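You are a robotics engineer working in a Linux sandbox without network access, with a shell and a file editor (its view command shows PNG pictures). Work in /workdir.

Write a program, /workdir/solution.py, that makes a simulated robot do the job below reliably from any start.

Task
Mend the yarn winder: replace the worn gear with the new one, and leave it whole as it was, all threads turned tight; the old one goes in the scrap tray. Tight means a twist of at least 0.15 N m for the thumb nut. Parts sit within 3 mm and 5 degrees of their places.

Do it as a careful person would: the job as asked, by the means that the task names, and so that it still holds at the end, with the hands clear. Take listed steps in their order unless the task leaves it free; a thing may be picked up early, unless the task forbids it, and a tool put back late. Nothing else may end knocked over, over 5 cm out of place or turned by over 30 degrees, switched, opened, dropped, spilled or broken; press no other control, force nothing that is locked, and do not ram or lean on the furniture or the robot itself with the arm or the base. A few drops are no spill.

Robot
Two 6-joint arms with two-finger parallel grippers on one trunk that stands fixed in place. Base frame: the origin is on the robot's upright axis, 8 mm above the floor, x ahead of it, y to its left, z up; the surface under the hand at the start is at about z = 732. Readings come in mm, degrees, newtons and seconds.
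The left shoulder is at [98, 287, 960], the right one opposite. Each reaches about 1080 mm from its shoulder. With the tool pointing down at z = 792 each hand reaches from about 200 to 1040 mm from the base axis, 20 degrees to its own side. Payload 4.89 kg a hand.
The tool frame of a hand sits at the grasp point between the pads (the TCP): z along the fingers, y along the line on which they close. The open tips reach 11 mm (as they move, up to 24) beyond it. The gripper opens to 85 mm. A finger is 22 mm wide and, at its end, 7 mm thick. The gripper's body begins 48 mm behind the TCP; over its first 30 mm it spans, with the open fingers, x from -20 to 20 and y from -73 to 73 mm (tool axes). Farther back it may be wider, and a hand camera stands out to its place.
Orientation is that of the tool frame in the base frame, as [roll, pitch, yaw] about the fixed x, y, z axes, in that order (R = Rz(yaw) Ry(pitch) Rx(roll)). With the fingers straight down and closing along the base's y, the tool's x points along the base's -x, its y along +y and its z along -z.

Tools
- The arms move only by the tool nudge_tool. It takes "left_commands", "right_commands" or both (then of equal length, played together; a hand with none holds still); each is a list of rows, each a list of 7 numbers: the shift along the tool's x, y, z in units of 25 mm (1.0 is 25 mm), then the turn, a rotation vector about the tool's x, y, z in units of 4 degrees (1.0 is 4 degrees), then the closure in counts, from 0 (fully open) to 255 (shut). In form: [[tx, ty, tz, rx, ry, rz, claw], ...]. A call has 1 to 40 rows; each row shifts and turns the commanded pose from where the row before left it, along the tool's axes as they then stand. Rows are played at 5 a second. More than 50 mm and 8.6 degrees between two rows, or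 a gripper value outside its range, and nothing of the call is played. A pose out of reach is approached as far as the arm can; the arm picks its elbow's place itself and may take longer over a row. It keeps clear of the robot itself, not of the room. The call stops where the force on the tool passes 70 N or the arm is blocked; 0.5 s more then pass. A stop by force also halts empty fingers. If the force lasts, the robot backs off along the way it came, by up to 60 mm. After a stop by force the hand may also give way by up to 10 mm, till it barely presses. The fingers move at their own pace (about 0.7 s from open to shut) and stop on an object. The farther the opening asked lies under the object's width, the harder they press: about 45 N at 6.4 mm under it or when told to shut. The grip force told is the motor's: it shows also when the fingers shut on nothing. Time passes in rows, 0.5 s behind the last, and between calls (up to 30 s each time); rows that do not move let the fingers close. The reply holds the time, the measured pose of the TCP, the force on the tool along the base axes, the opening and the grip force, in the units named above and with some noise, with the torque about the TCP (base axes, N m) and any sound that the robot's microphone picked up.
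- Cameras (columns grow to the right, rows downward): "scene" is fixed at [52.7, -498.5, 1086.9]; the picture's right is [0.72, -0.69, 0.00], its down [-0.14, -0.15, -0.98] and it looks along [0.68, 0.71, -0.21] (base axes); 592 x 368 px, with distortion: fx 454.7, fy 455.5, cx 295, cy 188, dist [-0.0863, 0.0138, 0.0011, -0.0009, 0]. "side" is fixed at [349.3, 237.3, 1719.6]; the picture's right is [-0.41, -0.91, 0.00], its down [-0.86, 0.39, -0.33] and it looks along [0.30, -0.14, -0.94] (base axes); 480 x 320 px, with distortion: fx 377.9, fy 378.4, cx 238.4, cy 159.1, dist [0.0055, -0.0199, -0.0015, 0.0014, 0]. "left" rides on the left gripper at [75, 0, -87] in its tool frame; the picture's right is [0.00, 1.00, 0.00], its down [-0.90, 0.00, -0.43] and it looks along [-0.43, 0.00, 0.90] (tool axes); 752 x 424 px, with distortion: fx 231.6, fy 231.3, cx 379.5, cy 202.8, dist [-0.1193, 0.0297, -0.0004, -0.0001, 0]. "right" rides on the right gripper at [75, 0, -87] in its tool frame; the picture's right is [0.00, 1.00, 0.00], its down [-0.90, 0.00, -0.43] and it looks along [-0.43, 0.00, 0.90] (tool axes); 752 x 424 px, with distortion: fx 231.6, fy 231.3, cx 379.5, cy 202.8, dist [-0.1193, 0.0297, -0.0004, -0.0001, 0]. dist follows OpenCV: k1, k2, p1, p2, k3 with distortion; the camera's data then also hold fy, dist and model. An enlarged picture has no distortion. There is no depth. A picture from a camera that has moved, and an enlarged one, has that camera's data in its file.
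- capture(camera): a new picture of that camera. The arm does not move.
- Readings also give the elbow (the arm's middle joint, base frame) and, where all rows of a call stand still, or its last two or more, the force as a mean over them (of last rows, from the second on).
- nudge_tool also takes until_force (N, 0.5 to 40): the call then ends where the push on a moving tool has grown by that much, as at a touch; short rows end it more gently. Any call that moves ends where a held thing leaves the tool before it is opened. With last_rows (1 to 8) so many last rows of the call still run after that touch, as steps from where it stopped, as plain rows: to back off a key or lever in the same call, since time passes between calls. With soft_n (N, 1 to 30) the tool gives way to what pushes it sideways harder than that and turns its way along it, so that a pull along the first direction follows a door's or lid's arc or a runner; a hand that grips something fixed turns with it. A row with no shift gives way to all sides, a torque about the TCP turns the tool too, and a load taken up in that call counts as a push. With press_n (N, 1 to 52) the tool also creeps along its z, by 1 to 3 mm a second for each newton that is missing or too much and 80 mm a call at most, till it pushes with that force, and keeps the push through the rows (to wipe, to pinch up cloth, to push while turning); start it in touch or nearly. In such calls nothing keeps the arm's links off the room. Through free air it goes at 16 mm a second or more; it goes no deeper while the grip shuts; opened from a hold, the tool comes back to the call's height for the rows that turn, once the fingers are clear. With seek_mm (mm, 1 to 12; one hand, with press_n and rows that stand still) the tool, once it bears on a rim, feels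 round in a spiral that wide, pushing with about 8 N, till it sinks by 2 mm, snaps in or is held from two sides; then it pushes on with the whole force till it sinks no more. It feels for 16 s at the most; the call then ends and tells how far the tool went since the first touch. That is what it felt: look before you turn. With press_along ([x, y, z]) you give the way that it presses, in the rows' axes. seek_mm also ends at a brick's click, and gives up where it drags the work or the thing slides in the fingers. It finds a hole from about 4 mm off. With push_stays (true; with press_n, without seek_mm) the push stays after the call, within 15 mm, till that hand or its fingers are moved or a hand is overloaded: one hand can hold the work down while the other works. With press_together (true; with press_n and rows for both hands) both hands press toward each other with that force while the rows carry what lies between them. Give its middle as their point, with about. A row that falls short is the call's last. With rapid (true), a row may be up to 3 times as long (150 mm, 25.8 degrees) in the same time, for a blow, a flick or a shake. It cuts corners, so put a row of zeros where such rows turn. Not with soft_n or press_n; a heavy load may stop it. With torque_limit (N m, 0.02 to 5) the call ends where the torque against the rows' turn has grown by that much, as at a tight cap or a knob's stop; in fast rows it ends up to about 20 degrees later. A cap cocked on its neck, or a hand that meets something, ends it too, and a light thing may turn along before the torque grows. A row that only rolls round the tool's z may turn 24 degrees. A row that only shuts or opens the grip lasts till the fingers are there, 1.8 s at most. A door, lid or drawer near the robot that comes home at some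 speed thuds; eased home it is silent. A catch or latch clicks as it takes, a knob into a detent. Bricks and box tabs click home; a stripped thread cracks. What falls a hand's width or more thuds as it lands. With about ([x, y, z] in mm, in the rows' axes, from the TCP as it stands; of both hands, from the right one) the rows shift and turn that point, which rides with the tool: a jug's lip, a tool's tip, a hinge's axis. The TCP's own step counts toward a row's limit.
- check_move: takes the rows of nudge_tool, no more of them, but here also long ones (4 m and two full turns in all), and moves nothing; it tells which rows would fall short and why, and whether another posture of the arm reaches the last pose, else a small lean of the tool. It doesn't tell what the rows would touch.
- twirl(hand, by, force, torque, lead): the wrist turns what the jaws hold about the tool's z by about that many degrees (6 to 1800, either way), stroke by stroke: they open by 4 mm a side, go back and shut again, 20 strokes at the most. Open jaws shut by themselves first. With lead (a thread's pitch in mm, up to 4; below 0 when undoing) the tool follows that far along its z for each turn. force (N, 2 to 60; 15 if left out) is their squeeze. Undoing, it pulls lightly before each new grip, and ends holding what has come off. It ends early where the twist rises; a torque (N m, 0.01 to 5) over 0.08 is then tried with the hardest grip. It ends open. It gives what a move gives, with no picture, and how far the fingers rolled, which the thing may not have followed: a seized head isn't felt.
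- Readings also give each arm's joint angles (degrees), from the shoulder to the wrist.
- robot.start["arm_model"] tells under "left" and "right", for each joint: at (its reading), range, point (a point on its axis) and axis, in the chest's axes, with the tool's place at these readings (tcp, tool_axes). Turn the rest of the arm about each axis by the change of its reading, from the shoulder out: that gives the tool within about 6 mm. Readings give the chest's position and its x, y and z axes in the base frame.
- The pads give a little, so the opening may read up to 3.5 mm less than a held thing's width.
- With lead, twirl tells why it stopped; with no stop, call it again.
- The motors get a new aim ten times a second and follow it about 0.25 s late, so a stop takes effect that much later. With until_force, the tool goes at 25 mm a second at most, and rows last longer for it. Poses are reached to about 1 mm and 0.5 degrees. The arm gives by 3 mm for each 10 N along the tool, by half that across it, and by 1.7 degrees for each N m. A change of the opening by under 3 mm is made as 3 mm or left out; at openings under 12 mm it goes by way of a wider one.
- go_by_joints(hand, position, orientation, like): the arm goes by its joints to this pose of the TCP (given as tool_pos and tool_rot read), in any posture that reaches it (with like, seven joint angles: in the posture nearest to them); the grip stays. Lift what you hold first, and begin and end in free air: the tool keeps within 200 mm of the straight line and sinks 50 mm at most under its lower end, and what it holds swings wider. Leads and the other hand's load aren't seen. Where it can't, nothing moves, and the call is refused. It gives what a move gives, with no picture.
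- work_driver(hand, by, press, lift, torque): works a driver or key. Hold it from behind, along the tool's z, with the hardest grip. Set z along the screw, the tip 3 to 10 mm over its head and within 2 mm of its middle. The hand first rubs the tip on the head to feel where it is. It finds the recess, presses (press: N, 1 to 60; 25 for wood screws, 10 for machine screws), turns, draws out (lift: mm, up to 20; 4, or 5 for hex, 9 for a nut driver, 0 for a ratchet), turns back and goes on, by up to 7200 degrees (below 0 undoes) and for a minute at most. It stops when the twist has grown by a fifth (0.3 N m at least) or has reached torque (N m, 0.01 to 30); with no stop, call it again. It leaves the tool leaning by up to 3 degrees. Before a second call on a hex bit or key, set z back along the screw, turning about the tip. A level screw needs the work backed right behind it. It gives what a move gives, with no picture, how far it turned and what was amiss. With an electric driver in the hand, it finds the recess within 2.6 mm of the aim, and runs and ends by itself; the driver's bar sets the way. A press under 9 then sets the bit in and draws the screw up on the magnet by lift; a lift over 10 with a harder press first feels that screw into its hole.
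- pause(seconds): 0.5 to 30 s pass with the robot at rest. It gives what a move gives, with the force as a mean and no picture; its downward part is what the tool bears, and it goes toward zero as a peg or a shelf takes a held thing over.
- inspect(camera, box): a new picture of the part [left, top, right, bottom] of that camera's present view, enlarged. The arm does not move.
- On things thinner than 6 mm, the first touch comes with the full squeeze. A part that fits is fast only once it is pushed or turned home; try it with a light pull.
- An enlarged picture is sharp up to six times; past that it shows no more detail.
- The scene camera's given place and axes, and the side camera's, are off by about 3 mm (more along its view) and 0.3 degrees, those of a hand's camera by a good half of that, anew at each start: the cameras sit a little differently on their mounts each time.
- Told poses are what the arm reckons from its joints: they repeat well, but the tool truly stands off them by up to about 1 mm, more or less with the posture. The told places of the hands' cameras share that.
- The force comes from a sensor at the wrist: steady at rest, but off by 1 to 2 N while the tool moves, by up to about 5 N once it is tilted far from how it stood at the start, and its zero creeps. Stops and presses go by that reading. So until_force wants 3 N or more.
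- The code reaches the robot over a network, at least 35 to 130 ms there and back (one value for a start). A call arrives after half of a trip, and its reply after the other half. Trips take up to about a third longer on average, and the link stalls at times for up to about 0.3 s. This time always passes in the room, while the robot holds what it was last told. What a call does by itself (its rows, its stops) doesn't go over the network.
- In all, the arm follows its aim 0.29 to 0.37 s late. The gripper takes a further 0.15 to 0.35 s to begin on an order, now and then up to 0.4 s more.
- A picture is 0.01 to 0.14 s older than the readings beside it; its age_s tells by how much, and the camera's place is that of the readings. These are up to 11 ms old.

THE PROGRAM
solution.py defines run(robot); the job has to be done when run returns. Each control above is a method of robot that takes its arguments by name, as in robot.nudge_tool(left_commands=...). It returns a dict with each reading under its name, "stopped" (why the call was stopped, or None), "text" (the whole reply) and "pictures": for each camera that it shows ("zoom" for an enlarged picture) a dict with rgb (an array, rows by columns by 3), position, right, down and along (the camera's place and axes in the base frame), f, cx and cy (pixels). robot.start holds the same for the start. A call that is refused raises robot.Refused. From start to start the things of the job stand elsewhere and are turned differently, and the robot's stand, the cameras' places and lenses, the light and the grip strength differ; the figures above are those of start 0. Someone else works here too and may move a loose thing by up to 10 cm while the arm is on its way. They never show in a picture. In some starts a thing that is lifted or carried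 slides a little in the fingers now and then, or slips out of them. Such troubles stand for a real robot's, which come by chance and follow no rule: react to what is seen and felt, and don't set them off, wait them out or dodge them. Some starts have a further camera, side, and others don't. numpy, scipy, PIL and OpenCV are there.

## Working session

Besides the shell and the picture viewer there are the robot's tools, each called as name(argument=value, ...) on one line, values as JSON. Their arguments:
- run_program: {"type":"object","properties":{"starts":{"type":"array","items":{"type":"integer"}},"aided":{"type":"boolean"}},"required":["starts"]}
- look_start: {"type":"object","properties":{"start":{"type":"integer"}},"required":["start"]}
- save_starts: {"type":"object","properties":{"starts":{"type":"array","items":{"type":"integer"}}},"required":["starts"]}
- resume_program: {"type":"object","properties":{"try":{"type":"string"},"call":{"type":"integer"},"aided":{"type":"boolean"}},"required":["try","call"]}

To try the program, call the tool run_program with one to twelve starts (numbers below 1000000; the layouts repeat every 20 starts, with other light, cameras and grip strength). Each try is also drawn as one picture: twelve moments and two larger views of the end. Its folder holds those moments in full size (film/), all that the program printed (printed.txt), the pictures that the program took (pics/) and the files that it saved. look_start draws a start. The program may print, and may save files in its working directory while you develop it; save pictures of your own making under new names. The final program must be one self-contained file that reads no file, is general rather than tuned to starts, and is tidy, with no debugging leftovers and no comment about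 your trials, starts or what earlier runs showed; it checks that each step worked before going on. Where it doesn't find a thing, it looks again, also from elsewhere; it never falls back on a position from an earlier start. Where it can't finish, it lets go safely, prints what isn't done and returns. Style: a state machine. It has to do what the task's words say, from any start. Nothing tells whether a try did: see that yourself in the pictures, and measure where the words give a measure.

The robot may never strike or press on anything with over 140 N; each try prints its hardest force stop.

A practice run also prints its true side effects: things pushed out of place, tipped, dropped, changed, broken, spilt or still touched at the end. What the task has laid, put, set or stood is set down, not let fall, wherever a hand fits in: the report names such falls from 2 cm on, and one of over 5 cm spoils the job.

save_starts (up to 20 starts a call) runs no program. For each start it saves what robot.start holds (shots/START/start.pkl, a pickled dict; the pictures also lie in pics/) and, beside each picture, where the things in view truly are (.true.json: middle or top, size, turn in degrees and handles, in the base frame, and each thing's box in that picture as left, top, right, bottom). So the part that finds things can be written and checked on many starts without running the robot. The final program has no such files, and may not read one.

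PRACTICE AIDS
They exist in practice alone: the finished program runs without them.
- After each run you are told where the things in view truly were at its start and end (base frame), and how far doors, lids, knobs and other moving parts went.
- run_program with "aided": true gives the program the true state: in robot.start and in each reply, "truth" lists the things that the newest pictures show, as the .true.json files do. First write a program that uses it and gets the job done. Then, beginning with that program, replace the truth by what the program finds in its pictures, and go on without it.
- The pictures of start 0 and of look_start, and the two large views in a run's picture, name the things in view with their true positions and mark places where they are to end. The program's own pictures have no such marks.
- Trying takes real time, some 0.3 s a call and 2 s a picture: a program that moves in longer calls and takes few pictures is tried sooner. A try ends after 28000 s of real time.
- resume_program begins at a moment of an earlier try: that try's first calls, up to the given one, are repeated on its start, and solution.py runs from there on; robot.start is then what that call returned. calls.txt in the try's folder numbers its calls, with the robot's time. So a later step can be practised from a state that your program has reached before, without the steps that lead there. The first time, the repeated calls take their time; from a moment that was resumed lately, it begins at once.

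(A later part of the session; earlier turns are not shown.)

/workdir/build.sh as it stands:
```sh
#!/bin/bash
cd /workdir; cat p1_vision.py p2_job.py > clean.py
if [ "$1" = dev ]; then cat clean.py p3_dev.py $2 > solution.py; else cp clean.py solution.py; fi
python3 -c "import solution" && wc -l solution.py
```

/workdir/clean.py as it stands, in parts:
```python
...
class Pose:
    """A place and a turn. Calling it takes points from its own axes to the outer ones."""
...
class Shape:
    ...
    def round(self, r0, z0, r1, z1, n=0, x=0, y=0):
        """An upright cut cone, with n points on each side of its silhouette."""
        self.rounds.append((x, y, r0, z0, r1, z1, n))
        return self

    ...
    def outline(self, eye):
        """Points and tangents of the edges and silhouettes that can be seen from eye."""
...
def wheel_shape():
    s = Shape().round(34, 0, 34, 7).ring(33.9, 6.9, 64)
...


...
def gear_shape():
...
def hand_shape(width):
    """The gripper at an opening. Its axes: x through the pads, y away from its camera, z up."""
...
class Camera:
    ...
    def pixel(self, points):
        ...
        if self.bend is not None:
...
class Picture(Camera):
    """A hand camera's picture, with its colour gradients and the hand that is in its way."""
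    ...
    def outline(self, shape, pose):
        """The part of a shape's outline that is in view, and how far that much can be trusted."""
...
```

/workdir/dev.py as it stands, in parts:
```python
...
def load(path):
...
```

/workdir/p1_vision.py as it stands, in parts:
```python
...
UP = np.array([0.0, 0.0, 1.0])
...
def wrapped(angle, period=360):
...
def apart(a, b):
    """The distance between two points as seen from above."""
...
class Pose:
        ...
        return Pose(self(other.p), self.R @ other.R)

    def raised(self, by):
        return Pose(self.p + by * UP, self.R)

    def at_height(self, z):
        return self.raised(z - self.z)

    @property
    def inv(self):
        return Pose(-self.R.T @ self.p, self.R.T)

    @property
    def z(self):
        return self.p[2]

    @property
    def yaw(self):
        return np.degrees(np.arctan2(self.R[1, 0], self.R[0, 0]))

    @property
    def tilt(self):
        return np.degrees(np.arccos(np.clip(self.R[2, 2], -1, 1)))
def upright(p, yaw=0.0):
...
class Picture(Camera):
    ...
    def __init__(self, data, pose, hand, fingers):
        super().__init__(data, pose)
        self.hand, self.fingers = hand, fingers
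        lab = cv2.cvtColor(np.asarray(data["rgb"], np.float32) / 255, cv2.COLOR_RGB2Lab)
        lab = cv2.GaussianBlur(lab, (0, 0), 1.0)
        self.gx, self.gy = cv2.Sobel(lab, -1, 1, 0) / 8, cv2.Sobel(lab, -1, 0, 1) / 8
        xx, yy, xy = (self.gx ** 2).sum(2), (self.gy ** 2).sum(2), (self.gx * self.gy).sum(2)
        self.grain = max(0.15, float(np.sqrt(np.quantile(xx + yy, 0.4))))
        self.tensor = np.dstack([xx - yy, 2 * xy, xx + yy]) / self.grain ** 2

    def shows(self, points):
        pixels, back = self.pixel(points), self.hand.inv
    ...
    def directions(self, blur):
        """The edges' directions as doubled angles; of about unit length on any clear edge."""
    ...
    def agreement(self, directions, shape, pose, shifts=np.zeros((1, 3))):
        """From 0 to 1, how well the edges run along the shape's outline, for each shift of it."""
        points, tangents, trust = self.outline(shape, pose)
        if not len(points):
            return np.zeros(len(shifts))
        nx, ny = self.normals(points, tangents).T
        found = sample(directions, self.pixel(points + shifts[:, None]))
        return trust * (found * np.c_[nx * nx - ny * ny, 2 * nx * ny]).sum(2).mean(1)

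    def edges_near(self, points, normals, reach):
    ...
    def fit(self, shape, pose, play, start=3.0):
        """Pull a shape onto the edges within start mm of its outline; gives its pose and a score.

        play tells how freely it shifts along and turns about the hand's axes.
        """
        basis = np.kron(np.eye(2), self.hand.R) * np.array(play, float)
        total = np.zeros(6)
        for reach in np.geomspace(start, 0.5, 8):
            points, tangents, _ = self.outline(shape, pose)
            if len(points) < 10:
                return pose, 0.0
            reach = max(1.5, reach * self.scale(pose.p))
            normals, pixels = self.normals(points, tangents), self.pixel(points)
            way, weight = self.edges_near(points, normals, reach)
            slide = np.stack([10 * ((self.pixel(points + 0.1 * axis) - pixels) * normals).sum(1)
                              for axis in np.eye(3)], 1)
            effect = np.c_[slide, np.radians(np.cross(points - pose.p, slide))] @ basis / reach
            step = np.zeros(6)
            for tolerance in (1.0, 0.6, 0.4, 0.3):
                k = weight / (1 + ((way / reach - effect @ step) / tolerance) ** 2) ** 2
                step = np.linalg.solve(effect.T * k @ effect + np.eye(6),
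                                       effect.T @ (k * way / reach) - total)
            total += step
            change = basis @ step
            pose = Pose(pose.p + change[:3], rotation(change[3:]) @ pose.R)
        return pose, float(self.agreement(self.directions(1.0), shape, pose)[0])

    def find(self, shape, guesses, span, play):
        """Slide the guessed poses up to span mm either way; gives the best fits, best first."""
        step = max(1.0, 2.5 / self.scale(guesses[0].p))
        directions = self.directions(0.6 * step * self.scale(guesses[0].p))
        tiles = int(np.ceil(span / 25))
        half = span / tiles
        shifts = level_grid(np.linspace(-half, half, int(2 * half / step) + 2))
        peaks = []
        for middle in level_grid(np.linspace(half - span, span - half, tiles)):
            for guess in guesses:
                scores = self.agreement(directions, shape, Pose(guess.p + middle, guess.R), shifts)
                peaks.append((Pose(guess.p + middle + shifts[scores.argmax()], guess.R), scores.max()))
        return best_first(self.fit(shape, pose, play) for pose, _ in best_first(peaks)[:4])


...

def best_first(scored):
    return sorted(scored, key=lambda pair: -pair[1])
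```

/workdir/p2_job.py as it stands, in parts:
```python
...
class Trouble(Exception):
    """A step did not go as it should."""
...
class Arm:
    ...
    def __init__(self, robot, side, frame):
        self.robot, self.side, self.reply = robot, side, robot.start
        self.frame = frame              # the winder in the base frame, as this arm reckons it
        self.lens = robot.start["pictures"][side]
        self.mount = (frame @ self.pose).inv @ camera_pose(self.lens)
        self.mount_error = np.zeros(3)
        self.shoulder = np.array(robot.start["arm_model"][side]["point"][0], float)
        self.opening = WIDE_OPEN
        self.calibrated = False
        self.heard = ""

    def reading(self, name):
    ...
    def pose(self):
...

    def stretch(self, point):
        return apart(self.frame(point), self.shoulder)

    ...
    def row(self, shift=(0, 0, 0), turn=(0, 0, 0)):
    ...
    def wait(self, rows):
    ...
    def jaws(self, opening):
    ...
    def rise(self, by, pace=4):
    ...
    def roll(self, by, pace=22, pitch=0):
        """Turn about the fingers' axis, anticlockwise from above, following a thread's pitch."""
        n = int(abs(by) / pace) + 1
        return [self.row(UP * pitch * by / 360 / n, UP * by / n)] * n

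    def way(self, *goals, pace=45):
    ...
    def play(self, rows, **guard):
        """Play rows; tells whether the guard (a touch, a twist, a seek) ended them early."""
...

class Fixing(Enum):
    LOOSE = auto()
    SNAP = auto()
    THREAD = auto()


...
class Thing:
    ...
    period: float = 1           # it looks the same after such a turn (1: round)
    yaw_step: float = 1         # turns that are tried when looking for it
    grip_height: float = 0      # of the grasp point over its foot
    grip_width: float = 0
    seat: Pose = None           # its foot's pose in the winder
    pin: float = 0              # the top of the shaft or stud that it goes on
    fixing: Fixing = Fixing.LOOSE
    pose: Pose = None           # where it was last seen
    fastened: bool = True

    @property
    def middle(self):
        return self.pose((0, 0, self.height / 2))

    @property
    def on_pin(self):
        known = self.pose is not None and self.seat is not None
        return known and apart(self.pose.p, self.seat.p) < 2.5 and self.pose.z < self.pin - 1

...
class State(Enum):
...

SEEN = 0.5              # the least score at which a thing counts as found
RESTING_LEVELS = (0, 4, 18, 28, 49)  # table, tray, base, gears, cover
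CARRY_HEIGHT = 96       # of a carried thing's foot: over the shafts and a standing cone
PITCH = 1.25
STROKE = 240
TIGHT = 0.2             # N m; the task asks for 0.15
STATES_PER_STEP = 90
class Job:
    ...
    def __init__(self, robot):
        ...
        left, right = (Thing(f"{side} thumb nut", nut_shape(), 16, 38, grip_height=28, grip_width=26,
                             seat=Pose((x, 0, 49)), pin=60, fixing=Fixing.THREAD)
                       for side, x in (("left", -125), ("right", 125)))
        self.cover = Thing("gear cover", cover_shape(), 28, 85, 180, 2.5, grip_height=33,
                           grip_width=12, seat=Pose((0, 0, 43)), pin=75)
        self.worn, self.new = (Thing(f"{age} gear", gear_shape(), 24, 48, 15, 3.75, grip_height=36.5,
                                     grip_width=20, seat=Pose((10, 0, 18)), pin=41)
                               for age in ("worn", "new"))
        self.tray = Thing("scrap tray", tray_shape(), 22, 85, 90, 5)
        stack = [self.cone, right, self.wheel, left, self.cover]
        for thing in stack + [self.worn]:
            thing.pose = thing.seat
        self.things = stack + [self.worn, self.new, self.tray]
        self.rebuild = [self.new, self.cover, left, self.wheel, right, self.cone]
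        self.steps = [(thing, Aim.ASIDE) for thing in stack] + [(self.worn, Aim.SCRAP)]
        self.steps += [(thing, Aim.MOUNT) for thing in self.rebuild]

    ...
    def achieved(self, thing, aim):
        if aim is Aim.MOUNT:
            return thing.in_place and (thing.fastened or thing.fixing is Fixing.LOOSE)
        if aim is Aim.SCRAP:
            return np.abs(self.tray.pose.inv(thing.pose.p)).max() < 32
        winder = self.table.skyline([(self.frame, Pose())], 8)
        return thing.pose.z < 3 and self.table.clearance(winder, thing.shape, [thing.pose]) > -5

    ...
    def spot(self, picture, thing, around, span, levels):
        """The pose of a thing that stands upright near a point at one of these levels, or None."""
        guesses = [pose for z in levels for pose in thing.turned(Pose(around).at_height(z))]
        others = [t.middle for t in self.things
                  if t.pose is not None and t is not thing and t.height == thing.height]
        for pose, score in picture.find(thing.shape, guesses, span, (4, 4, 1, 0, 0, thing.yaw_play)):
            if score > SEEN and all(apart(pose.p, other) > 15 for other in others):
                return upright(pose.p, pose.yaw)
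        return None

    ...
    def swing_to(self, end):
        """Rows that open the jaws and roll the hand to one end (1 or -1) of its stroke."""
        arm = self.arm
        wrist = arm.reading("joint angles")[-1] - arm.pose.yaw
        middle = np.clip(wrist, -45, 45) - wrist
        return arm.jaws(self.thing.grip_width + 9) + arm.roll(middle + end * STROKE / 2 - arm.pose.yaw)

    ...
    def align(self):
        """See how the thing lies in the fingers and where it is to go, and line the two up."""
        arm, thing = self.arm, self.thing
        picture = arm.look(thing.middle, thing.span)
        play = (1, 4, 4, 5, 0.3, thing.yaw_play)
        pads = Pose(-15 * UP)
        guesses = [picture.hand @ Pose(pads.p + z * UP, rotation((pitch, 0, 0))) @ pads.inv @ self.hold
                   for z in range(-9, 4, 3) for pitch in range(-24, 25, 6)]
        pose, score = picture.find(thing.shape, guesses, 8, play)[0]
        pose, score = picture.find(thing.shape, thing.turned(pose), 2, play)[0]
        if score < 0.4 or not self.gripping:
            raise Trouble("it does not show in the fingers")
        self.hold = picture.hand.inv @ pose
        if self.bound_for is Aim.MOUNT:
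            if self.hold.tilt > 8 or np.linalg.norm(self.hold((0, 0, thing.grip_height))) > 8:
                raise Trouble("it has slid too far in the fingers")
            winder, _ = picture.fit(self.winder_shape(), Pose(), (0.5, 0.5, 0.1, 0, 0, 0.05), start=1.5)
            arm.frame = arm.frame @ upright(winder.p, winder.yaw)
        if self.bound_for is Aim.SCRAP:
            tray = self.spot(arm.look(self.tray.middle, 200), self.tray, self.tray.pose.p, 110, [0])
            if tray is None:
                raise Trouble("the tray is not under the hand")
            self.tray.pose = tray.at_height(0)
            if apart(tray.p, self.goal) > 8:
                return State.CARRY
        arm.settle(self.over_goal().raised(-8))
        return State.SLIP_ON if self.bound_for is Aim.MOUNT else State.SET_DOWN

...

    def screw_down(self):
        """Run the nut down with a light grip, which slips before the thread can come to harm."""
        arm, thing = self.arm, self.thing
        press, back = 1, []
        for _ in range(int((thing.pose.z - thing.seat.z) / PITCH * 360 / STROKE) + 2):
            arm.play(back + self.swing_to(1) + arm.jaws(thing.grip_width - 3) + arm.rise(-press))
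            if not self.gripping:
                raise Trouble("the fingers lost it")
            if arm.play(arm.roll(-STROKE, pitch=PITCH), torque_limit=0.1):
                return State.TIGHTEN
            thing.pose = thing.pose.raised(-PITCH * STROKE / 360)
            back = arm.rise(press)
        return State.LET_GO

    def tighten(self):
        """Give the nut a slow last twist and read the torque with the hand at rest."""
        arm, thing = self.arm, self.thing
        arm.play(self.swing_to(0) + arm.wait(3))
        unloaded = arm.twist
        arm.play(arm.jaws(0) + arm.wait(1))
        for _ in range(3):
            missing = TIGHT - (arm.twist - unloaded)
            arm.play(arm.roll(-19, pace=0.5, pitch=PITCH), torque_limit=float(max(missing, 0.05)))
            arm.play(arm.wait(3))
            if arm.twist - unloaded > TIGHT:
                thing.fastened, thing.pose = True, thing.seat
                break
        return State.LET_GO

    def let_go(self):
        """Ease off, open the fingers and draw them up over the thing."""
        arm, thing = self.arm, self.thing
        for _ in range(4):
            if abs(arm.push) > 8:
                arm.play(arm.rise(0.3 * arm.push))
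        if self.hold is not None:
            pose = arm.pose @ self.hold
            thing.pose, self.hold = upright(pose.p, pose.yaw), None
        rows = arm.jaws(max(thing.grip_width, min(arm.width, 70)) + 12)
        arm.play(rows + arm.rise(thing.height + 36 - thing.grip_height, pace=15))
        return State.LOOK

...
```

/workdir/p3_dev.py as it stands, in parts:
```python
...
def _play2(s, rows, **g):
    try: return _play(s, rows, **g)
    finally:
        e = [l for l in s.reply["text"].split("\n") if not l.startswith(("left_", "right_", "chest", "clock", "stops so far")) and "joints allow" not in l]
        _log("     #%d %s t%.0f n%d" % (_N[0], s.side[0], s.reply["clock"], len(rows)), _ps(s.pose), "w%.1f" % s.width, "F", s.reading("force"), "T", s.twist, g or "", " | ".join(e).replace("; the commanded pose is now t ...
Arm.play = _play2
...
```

```bash
cd /workdir && ls runs/010_start0/pics | head -80 | tr '\n' ' '; cat dv2.py; cat mont.py
```

```text
000_left.json 000_left.png 000_right.json 000_right.png 000_scene.json 000_scene.png 000_side.json 000_side.png 003_zoom.json 003_zoom.png 006_zoom.json 006_zoom.png 007_zoom.json 007_zoom.png 009_zoom.json 009_zoom.png 012_zoom.json 012_zoom.png 016_zoom.json 016_zoom.png 017_zoom.json 017_zoom.png 019_zoom.json 019_zoom.png 022_zoom.json 022_zoom.png 025_zoom.json 025_zoom.png 032_zoom.json 032_zoom.png 040_zoom.json 040_zoom.png 042_zoom.json 042_zoom.png 046_zoom.json 046_zoom.png 073_zoom.json 073_zoom.png 081_zoom.json 081_zoom.png 084_zoom.json 084_zoom.png 087_zoom.json 087_zoom.png 095_zoom.json 095_zoom.png 101_zoom.json 101_zoom.png 103_zoom.json 103_zoom.png 107_zoom.json 107_zoom.png 126_zoom.json 126_zoom.png 131_zoom.json 131_zoom.png 133_zoom.json 133_zoom.png 137_zoom.json 137_zoom.png 144_zoom.json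 144_zoom.png 152_zoom.json 152_zoom.png 155_zoom.json 155_zoom.png 159_zoom.json 159_zoom.png 164_zoom.json 164_zoom.png 165_zoom.json 165_zoom.png 171_zoom.json 171_zoom.png 174_zoom.json 174_zoom.png 177_zoom.json 177_zoom.png 181_zoom.json 181_zoom.png import pickle,glob,json,time,sys
from dev import logs,sheet,frame_of,load
from p1_vision import *
from PIL import Image
DOWN=np.array([[0,-1,0],[-1,0,0],[0,0,-1.]])
OFF=pickle.load(open('off.pkl','rb'))
def campose(d): return Pose(d['position'],Rotation.from_matrix(np.array([d['right'],d['down'],d['along']]).T).as_matrix())
def mk(d,e,W,off=True):
    tool=Pose(e['p'],e['R']);cam=campose(e['pic'])
    if off: cam.p+=tool.R@OFF[d,e['hand']]
    return Picture(e['pic'],W.inv@cam,W.inv@tool@Pose(R=DOWN),hand_shape(e['w']) if off else Shape())
def draw(pic,shape,pose,im=None,col=(0,255,0)):
    if im is None: im=None
    P,T,_=pic.outline(shape,pose)
    for u,v in pic.pixel(P): cv2.circle(im,(int(round(u*16)),int(round(v*16))),16,col,-1,cv2.LINE_AA,4)
    return im
NAMES={'cone':'winding cone','wheel':'hand wheel','nut1':'thumb nut','nut2':'thumb nut','cover':'gear cover','worn':'worn gear','new':'new gear'}
SH={'cone':cone_shape(),'wheel':wheel_shape(),'nut1':nut_shape(),'nut2':nut_shape(),'cover':cover_shape(),'worn':gear_shape(),'new':gear_shape()}
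SEAT={'cone':(54,0,50),'wheel':(-54,0,50),'nut1':(-125,0,49),'nut2':(125,0,49),'cover':(0,0,43),'worn':(10,0,18),'new':(10,0,18)}
YAWS={'cone':[0],'wheel':range(0,360,15),'nut1':[0],'nut2':[0],'cover':range(-20,21,2),'worn':[0,4,8,11],'new':[0,4,8,11]}
WHOLE=frame_shape()
for k in('cone','wheel','nut1','nut2','cover'): WHOLE.add(SH[k],np.array(SEAT[k]))
def true_pose(e,key,W):
    c=[t for t in e['truth'] if t['name']==NAMES[key] and 'centre' in t]
    if not c: return None
    t=min(c,key=lambda t:np.linalg.norm(np.array(t['centre'])-e['aim']))
    if t['tilt']>5 or np.linalg.norm(np.array(t['centre'])-e['aim'])>30: return None
    return W.inv@upright(np.array(t['centre'])-UP*t['size'][2]/2,t['yaw']+5.55*(key in('new','worn')))
def trueW(L):
    O,U,V=frame_of(L[2]['truth']);return upright(O,np.degrees(np.arctan2(U[1],U[0])))
import sys
from PIL import Image, ImageDraw
out, cols = sys.argv[1], int(sys.argv[2])
sc = 1.0
files = sys.argv[3:]
if files[0].startswith('x'): sc=float(files[0][1:]); files=files[1:]
ims=[Image.open(f).convert('RGB') for f in files]
ims=[i.resize((int(i.width*sc),int(i.height*sc)),Image.LANCZOS) for i in ims]
w=max(i.width for i in ims);h=max(i.height for i in ims)
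M=Image.new('RGB',(w*cols,h*((len(ims)+cols-1)//cols)))
for k,i in enumerate(ims):
    ImageDraw.Draw(i).text((3,3),'/'.join(files[k].split('/')[-3::2]),fill=(0,0,255))
    M.paste(i,((k%cols)*w,(k//cols)*h))
M.save(out)
```

View /workdir/runs/010_start0/film.png

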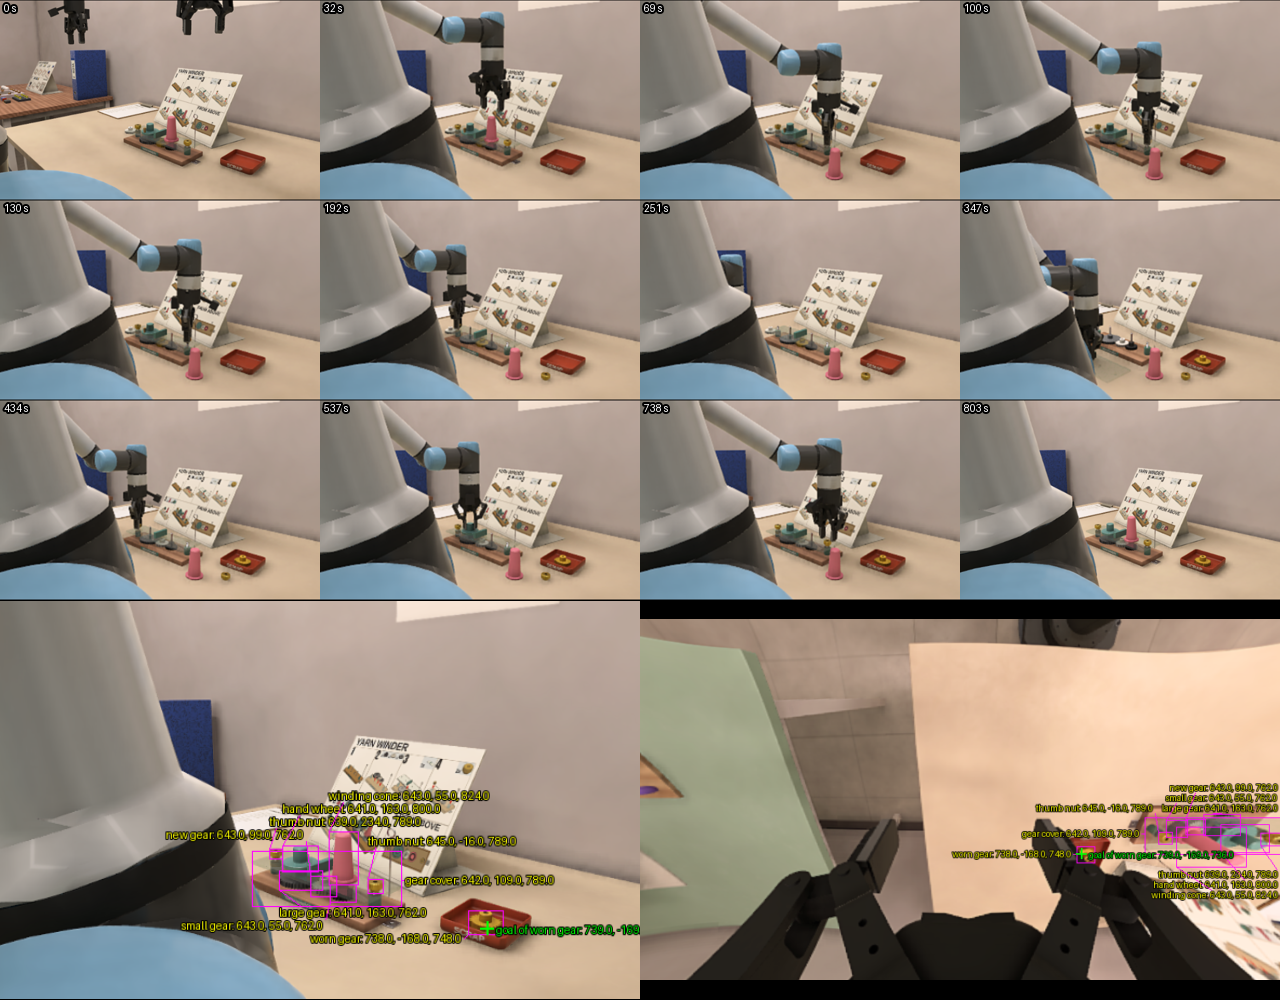

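```bash
cd /workdir && cat > rp.py <<'EOF'
import pickle,glob,sys
import numpy as np, cv2
from PIL import Image
import importlib
from clean import *
class Run:
    def __init__(s,d):
        s.d=d if d.startswith('runs') else 'runs/'+d
        s.P=pickle.load(open(s.d+'/pics.pkl','rb'))
        fs=sorted(glob.glob(s.d+'/pics/*_zoom.png'),key=lambda f:int(f.split('/')[-1].split('_')[0]))
        ks=sorted(s.P); fs=fs[-len(ks):] if len(fs)>=len(ks) else fs
        s.F=dict(zip(ks,fs))
    def rgb(s,n): return np.array(Image.open(s.F[n]).convert('RGB'))
    def pic(s,n):
        e=s.P[n]; d=dict(e['data'],rgb=s.rgb(n))
        return Picture(d,Pose(*e['pose']),Pose(*e['hand']),hand_shape(e['w']))
    def found(s,n,k=-1):
        f=s.P[n]['finds'][k]; return Pose(f[1],f[2])
def draw(pic,shape,pose,im,col=(0,255,0)):
    P,T,_=pic.outline(shape,pose)
    for u,v in pic.pixel(P): cv2.circle(im,(int(round(u*16)),int(round(v*16))),16,col,-1,cv2.LINE_AA,4)
    return im
def mont(ims,cols,out,sc=1.0,labels=None):
    ims=[cv2.resize(i,None,fx=sc,fy=sc,interpolation=cv2.INTER_AREA) for i in ims]
    h=max(i.shape[0] for i in ims);w=max(i.shape[1] for i in ims)
    M=np.zeros((h*((len(ims)+cols-1)//cols),w*cols,3),np.uint8)
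    for k,i in enumerate(ims):
        if labels: cv2.putText(i,str(labels[k]),(4,14),0,0.45,(0,0,255),1,cv2.LINE_AA)
        M[k//cols*h:k//cols*h+i.shape[0],k%cols*w:k%cols*w+i.shape[1]]=i
    Image.fromarray(M).save(out)
if __name__=='__main__':
    r=Run(sys.argv[1]); ns=[int(x) for x in sys.argv[2:]]
    mont([r.rgb(n) for n in ns],2 if len(ns)<=4 else 3,'pics/v.png',0.85 if len(ns)<=4 else 0.6,ns)
EOF
python3 -c "
from rp import *
r=Run('010_start0')
ims=[]
for n,sh in ((125,gear_shape()),(128,gear_shape()),(139,gear_shape()),(251,wheel_shape())):
    ims.append(draw(r.pic(n),sh,r.found(n,0),r.rgb(n)))
mont(ims,2,'pics/v.png')
"
```

```text
(no output)
```

View /workdir/pics/v.png

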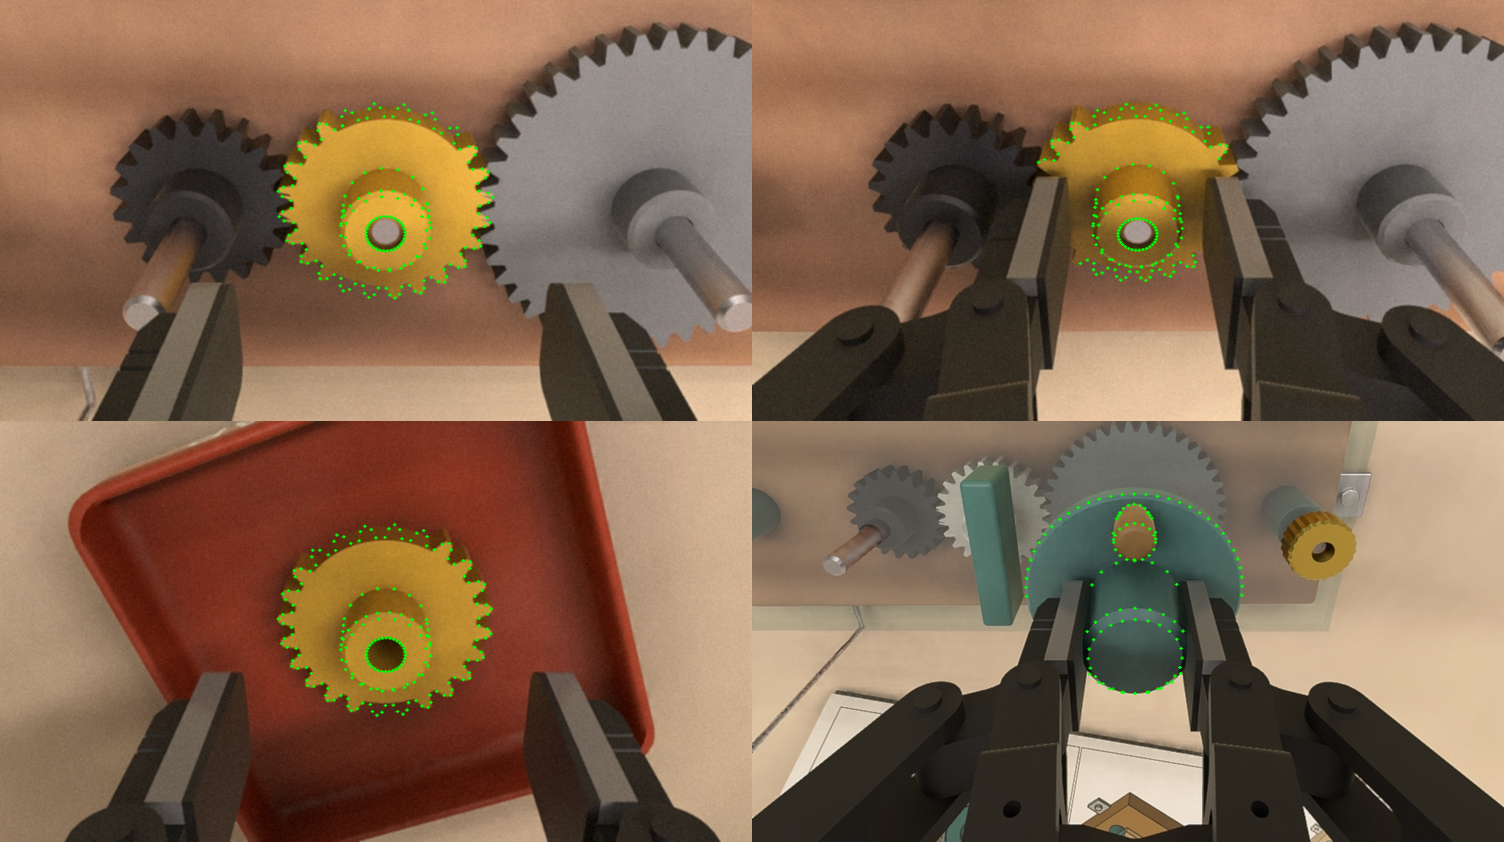

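```bash
cd /workdir && python3 - <<'EOF'
def sub(s,a,b):
    assert s.count(a)==1,(s.count(a),a)
    return s.replace(a,b)
s=open('p1_vision.py').read()
s=sub(s,'''        """From 0 to 1, how well the edges run along the shape's outline, for each shift of it."""
        points, tangents, trust = self.outline(shape, pose)
        if not len(points):
            return np.zeros(len(shifts))
''','''        """Up to 1, how well the edges run along the outline: by shifts of it, and by its points."""
        points, tangents, trust = self.outline(shape, pose)
        if not len(points):
            return np.zeros((len(shifts), 1))
''')
s=sub(s,".sum(2).mean(1)\n",".sum(2)\n")
s=sub(s,'''        self.tensor = np.dstack([xx - yy, 2 * xy, xx + yy]) / self.grain ** 2
''','''        self.tensor = np.dstack([xx - yy, 2 * xy, xx + yy]) / self.grain ** 2
        self.sharp = self.directions(1.0)
''')
s=sub(s,"float(self.agreement(self.directions(1.0), shape, pose)[0])","float(self.agreement(self.sharp, shape, pose).mean())")
s=sub(s,'''                scores = self.agreement(directions, shape, Pose(guess.p + middle, guess.R), shifts)
                peaks.append((Pose(guess.p + middle + shifts[scores.argmax()], guess.R), scores.max()))
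        return best_first(self.fit(shape, pose, play) for pose, _ in best_first(peaks)[:4])
''','''                merit = evidence(self.agreement(directions, shape, Pose(middle) @ guess, shifts))
                peaks.append((Pose(middle + shifts[merit.argmax()]) @ guess, merit.max()))
        peaks.sort(key=lambda peak: -peak[1])
        fits = [self.fit(shape, pose, play) for pose, _ in peaks[:4]]
        return sorted(fits, key=lambda fit: -evidence(self.agreement(self.sharp, shape, fit[0]))[0])
''')
s=sub(s,'''def best_first(scored):
    return sorted(scored, key=lambda pair: -pair[1])
''','''def evidence(agreement):
    """Ranks poses so that one does not gain by hiding a part of its outline."""
    return agreement.sum(1) / np.sqrt(agreement.shape[1])
''')
open('p1_vision.py','w').write(s)

s=open('p2_job.py').read()
s=sub(s,'''        self.shoulder = np.array(robot.start["arm_model"][side]["point"][0], float)
''','''        model = robot.start["arm_model"][side]
        self.shoulder = np.array(model["point"][0], float)
        self.wrist_sense = -np.sign(np.dot(model["axis"][-1], model["tool_axes"][2]))
''')
s=sub(s,'''    def stretch(self, point):
        return apart(self.frame''','''    @property
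    def wrist(self):
        """The last joint's angle, anticlockwise from above."""
        return self.wrist_sense * self.reading("joint angles")[-1]

    def stretch(self, point):
        return apart(self.frame''')
s=sub(s,'''        return [self.row(UP * pitch * by / 360 / n, UP * by / n)] * n
''','''        heights = np.linspace(0, pitch * by / 360, n + 1).round(1)
        return [self.row(UP * step, UP * by / n) for step in np.diff(heights)]
''')
s=sub(s,'''arm.reading("joint angles")[-1] - arm.pose.yaw''','arm.wrist - arm.pose.yaw')
s=sub(s,'''    fastened: bool = True
''','''    fastened: bool = True
    least_score: float = SEEN
''')
s=sub(s,'''SEEN = 0.5              # the least score at which a thing counts as found
''','')
s=sub(s,'''class Fixing(Enum):''','''SEEN = 0.5  # the least score at which a thing counts as found


class Fixing(Enum):''')
s=sub(s,"if score > SEEN and all(","if score > thing.least_score and all(")
s=sub(s,'''        self.tray = Thing(''','''        self.worn.least_score = 0.4  # it lacks teeth
        self.tray = Thing(''')
s=sub(s,"if score < 0.4 or not self.gripping","if score < thing.least_score - 0.1 or not self.gripping")
s=sub(s,'''            return thing.in_place and (thing.fastened or thing.fixing is Fixing.LOOSE)
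''','''            askew = thing is self.wheel and abs(wrapped(thing.pose.yaw - thing.seat.yaw)) > 4
            return thing.in_place and not askew and (thing.fastened or thing.fixing is Fixing.LOOSE)
''')
i=s.index('    def screw_down(self):'); j=s.index('    def let_go(self):')
s=s[:i]+'''    def screw_down(self):
        """Run the nut down with a light grip, which slips before the thread can come to harm."""
        arm, thing = self.arm, self.thing
        press, back = 1, []
        while thing.pose.z > thing.seat.z - 1:
            arm.play(back + self.swing_to(1) + arm.jaws(thing.grip_width - 3) + arm.rise(-press))
            if not self.gripping:
                raise Trouble("the fingers lost it")
            thing.pose, back = thing.pose.raised(-PITCH * STROKE / 360), arm.rise(press)
            if arm.play(arm.roll(-STROKE, pitch=PITCH), torque_limit=0.1):
                break
        binds_early = thing.pose.z > thing.seat.z + 2
        return State.UNSCREW if binds_early else State.TIGHTEN

    def tighten(self):
        """Turn on in small steps until the twist has read well over tight several times."""
        arm, thing = self.arm, self.thing
        arm.play(self.swing_to(0.4) + arm.wait(3))
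        unloaded, firm = arm.twist, 0
        arm.play(arm.jaws(0))
        for _ in range(32):
            arm.play(arm.roll(-3, pace=1.1))
            firm += arm.twist - unloaded > FIRM
            if firm == 4:
                thing.fastened = True
                break
        thing.pose = thing.seat
        return State.LET_GO

'''+s[j:]
s=sub(s,"TIGHT = 0.2             # N m; the task asks for 0.15","FIRM = 0.25             # N m; the task asks for 0.15")
s=sub(s,"to one end (1 or -1) of its stroke","towards one end (1 or -1) of its stroke")
open('p2_job.py','w').write(s)
s=open('p3_dev.py').read()
s=sub(s,'''.replace("; the commanded pose is now the measured one", "")[:200]''','''.replace("; the commanded pose is now the measured one", "").replace(" hand): the force on the tool changed by as much as was asked; the commanded pose now lies on the row's line, as far along as the tool got", ") TOUCH")[:200]''')
open('p3_dev.py','w').write(s)
EOF
./build.sh dev; python3 -c "
from rp import *
r=Run('010_start0'); p=r.pic(251); q=r.found(251,0)
for f in p.find(wheel_shape(),[q@upright((0,0,0),y) for y in range(0,360,12)],2,(1,4,4,5,.3,3)): print(f[0].yaw,f[1],evidence(p.agreement(p.sharp,wheel_shape(),f[0])))
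"
```

```text
1229 solution.py
-0.13492405004586408 0.8297852073248846 [8.898455]
131.8821867149829 0.854084502443985 [7.63916402]
95.89250709337158 0.8453324964258165 [7.5608837]
-96.11168364145884 0.8376926981178421 [7.49255127]
```

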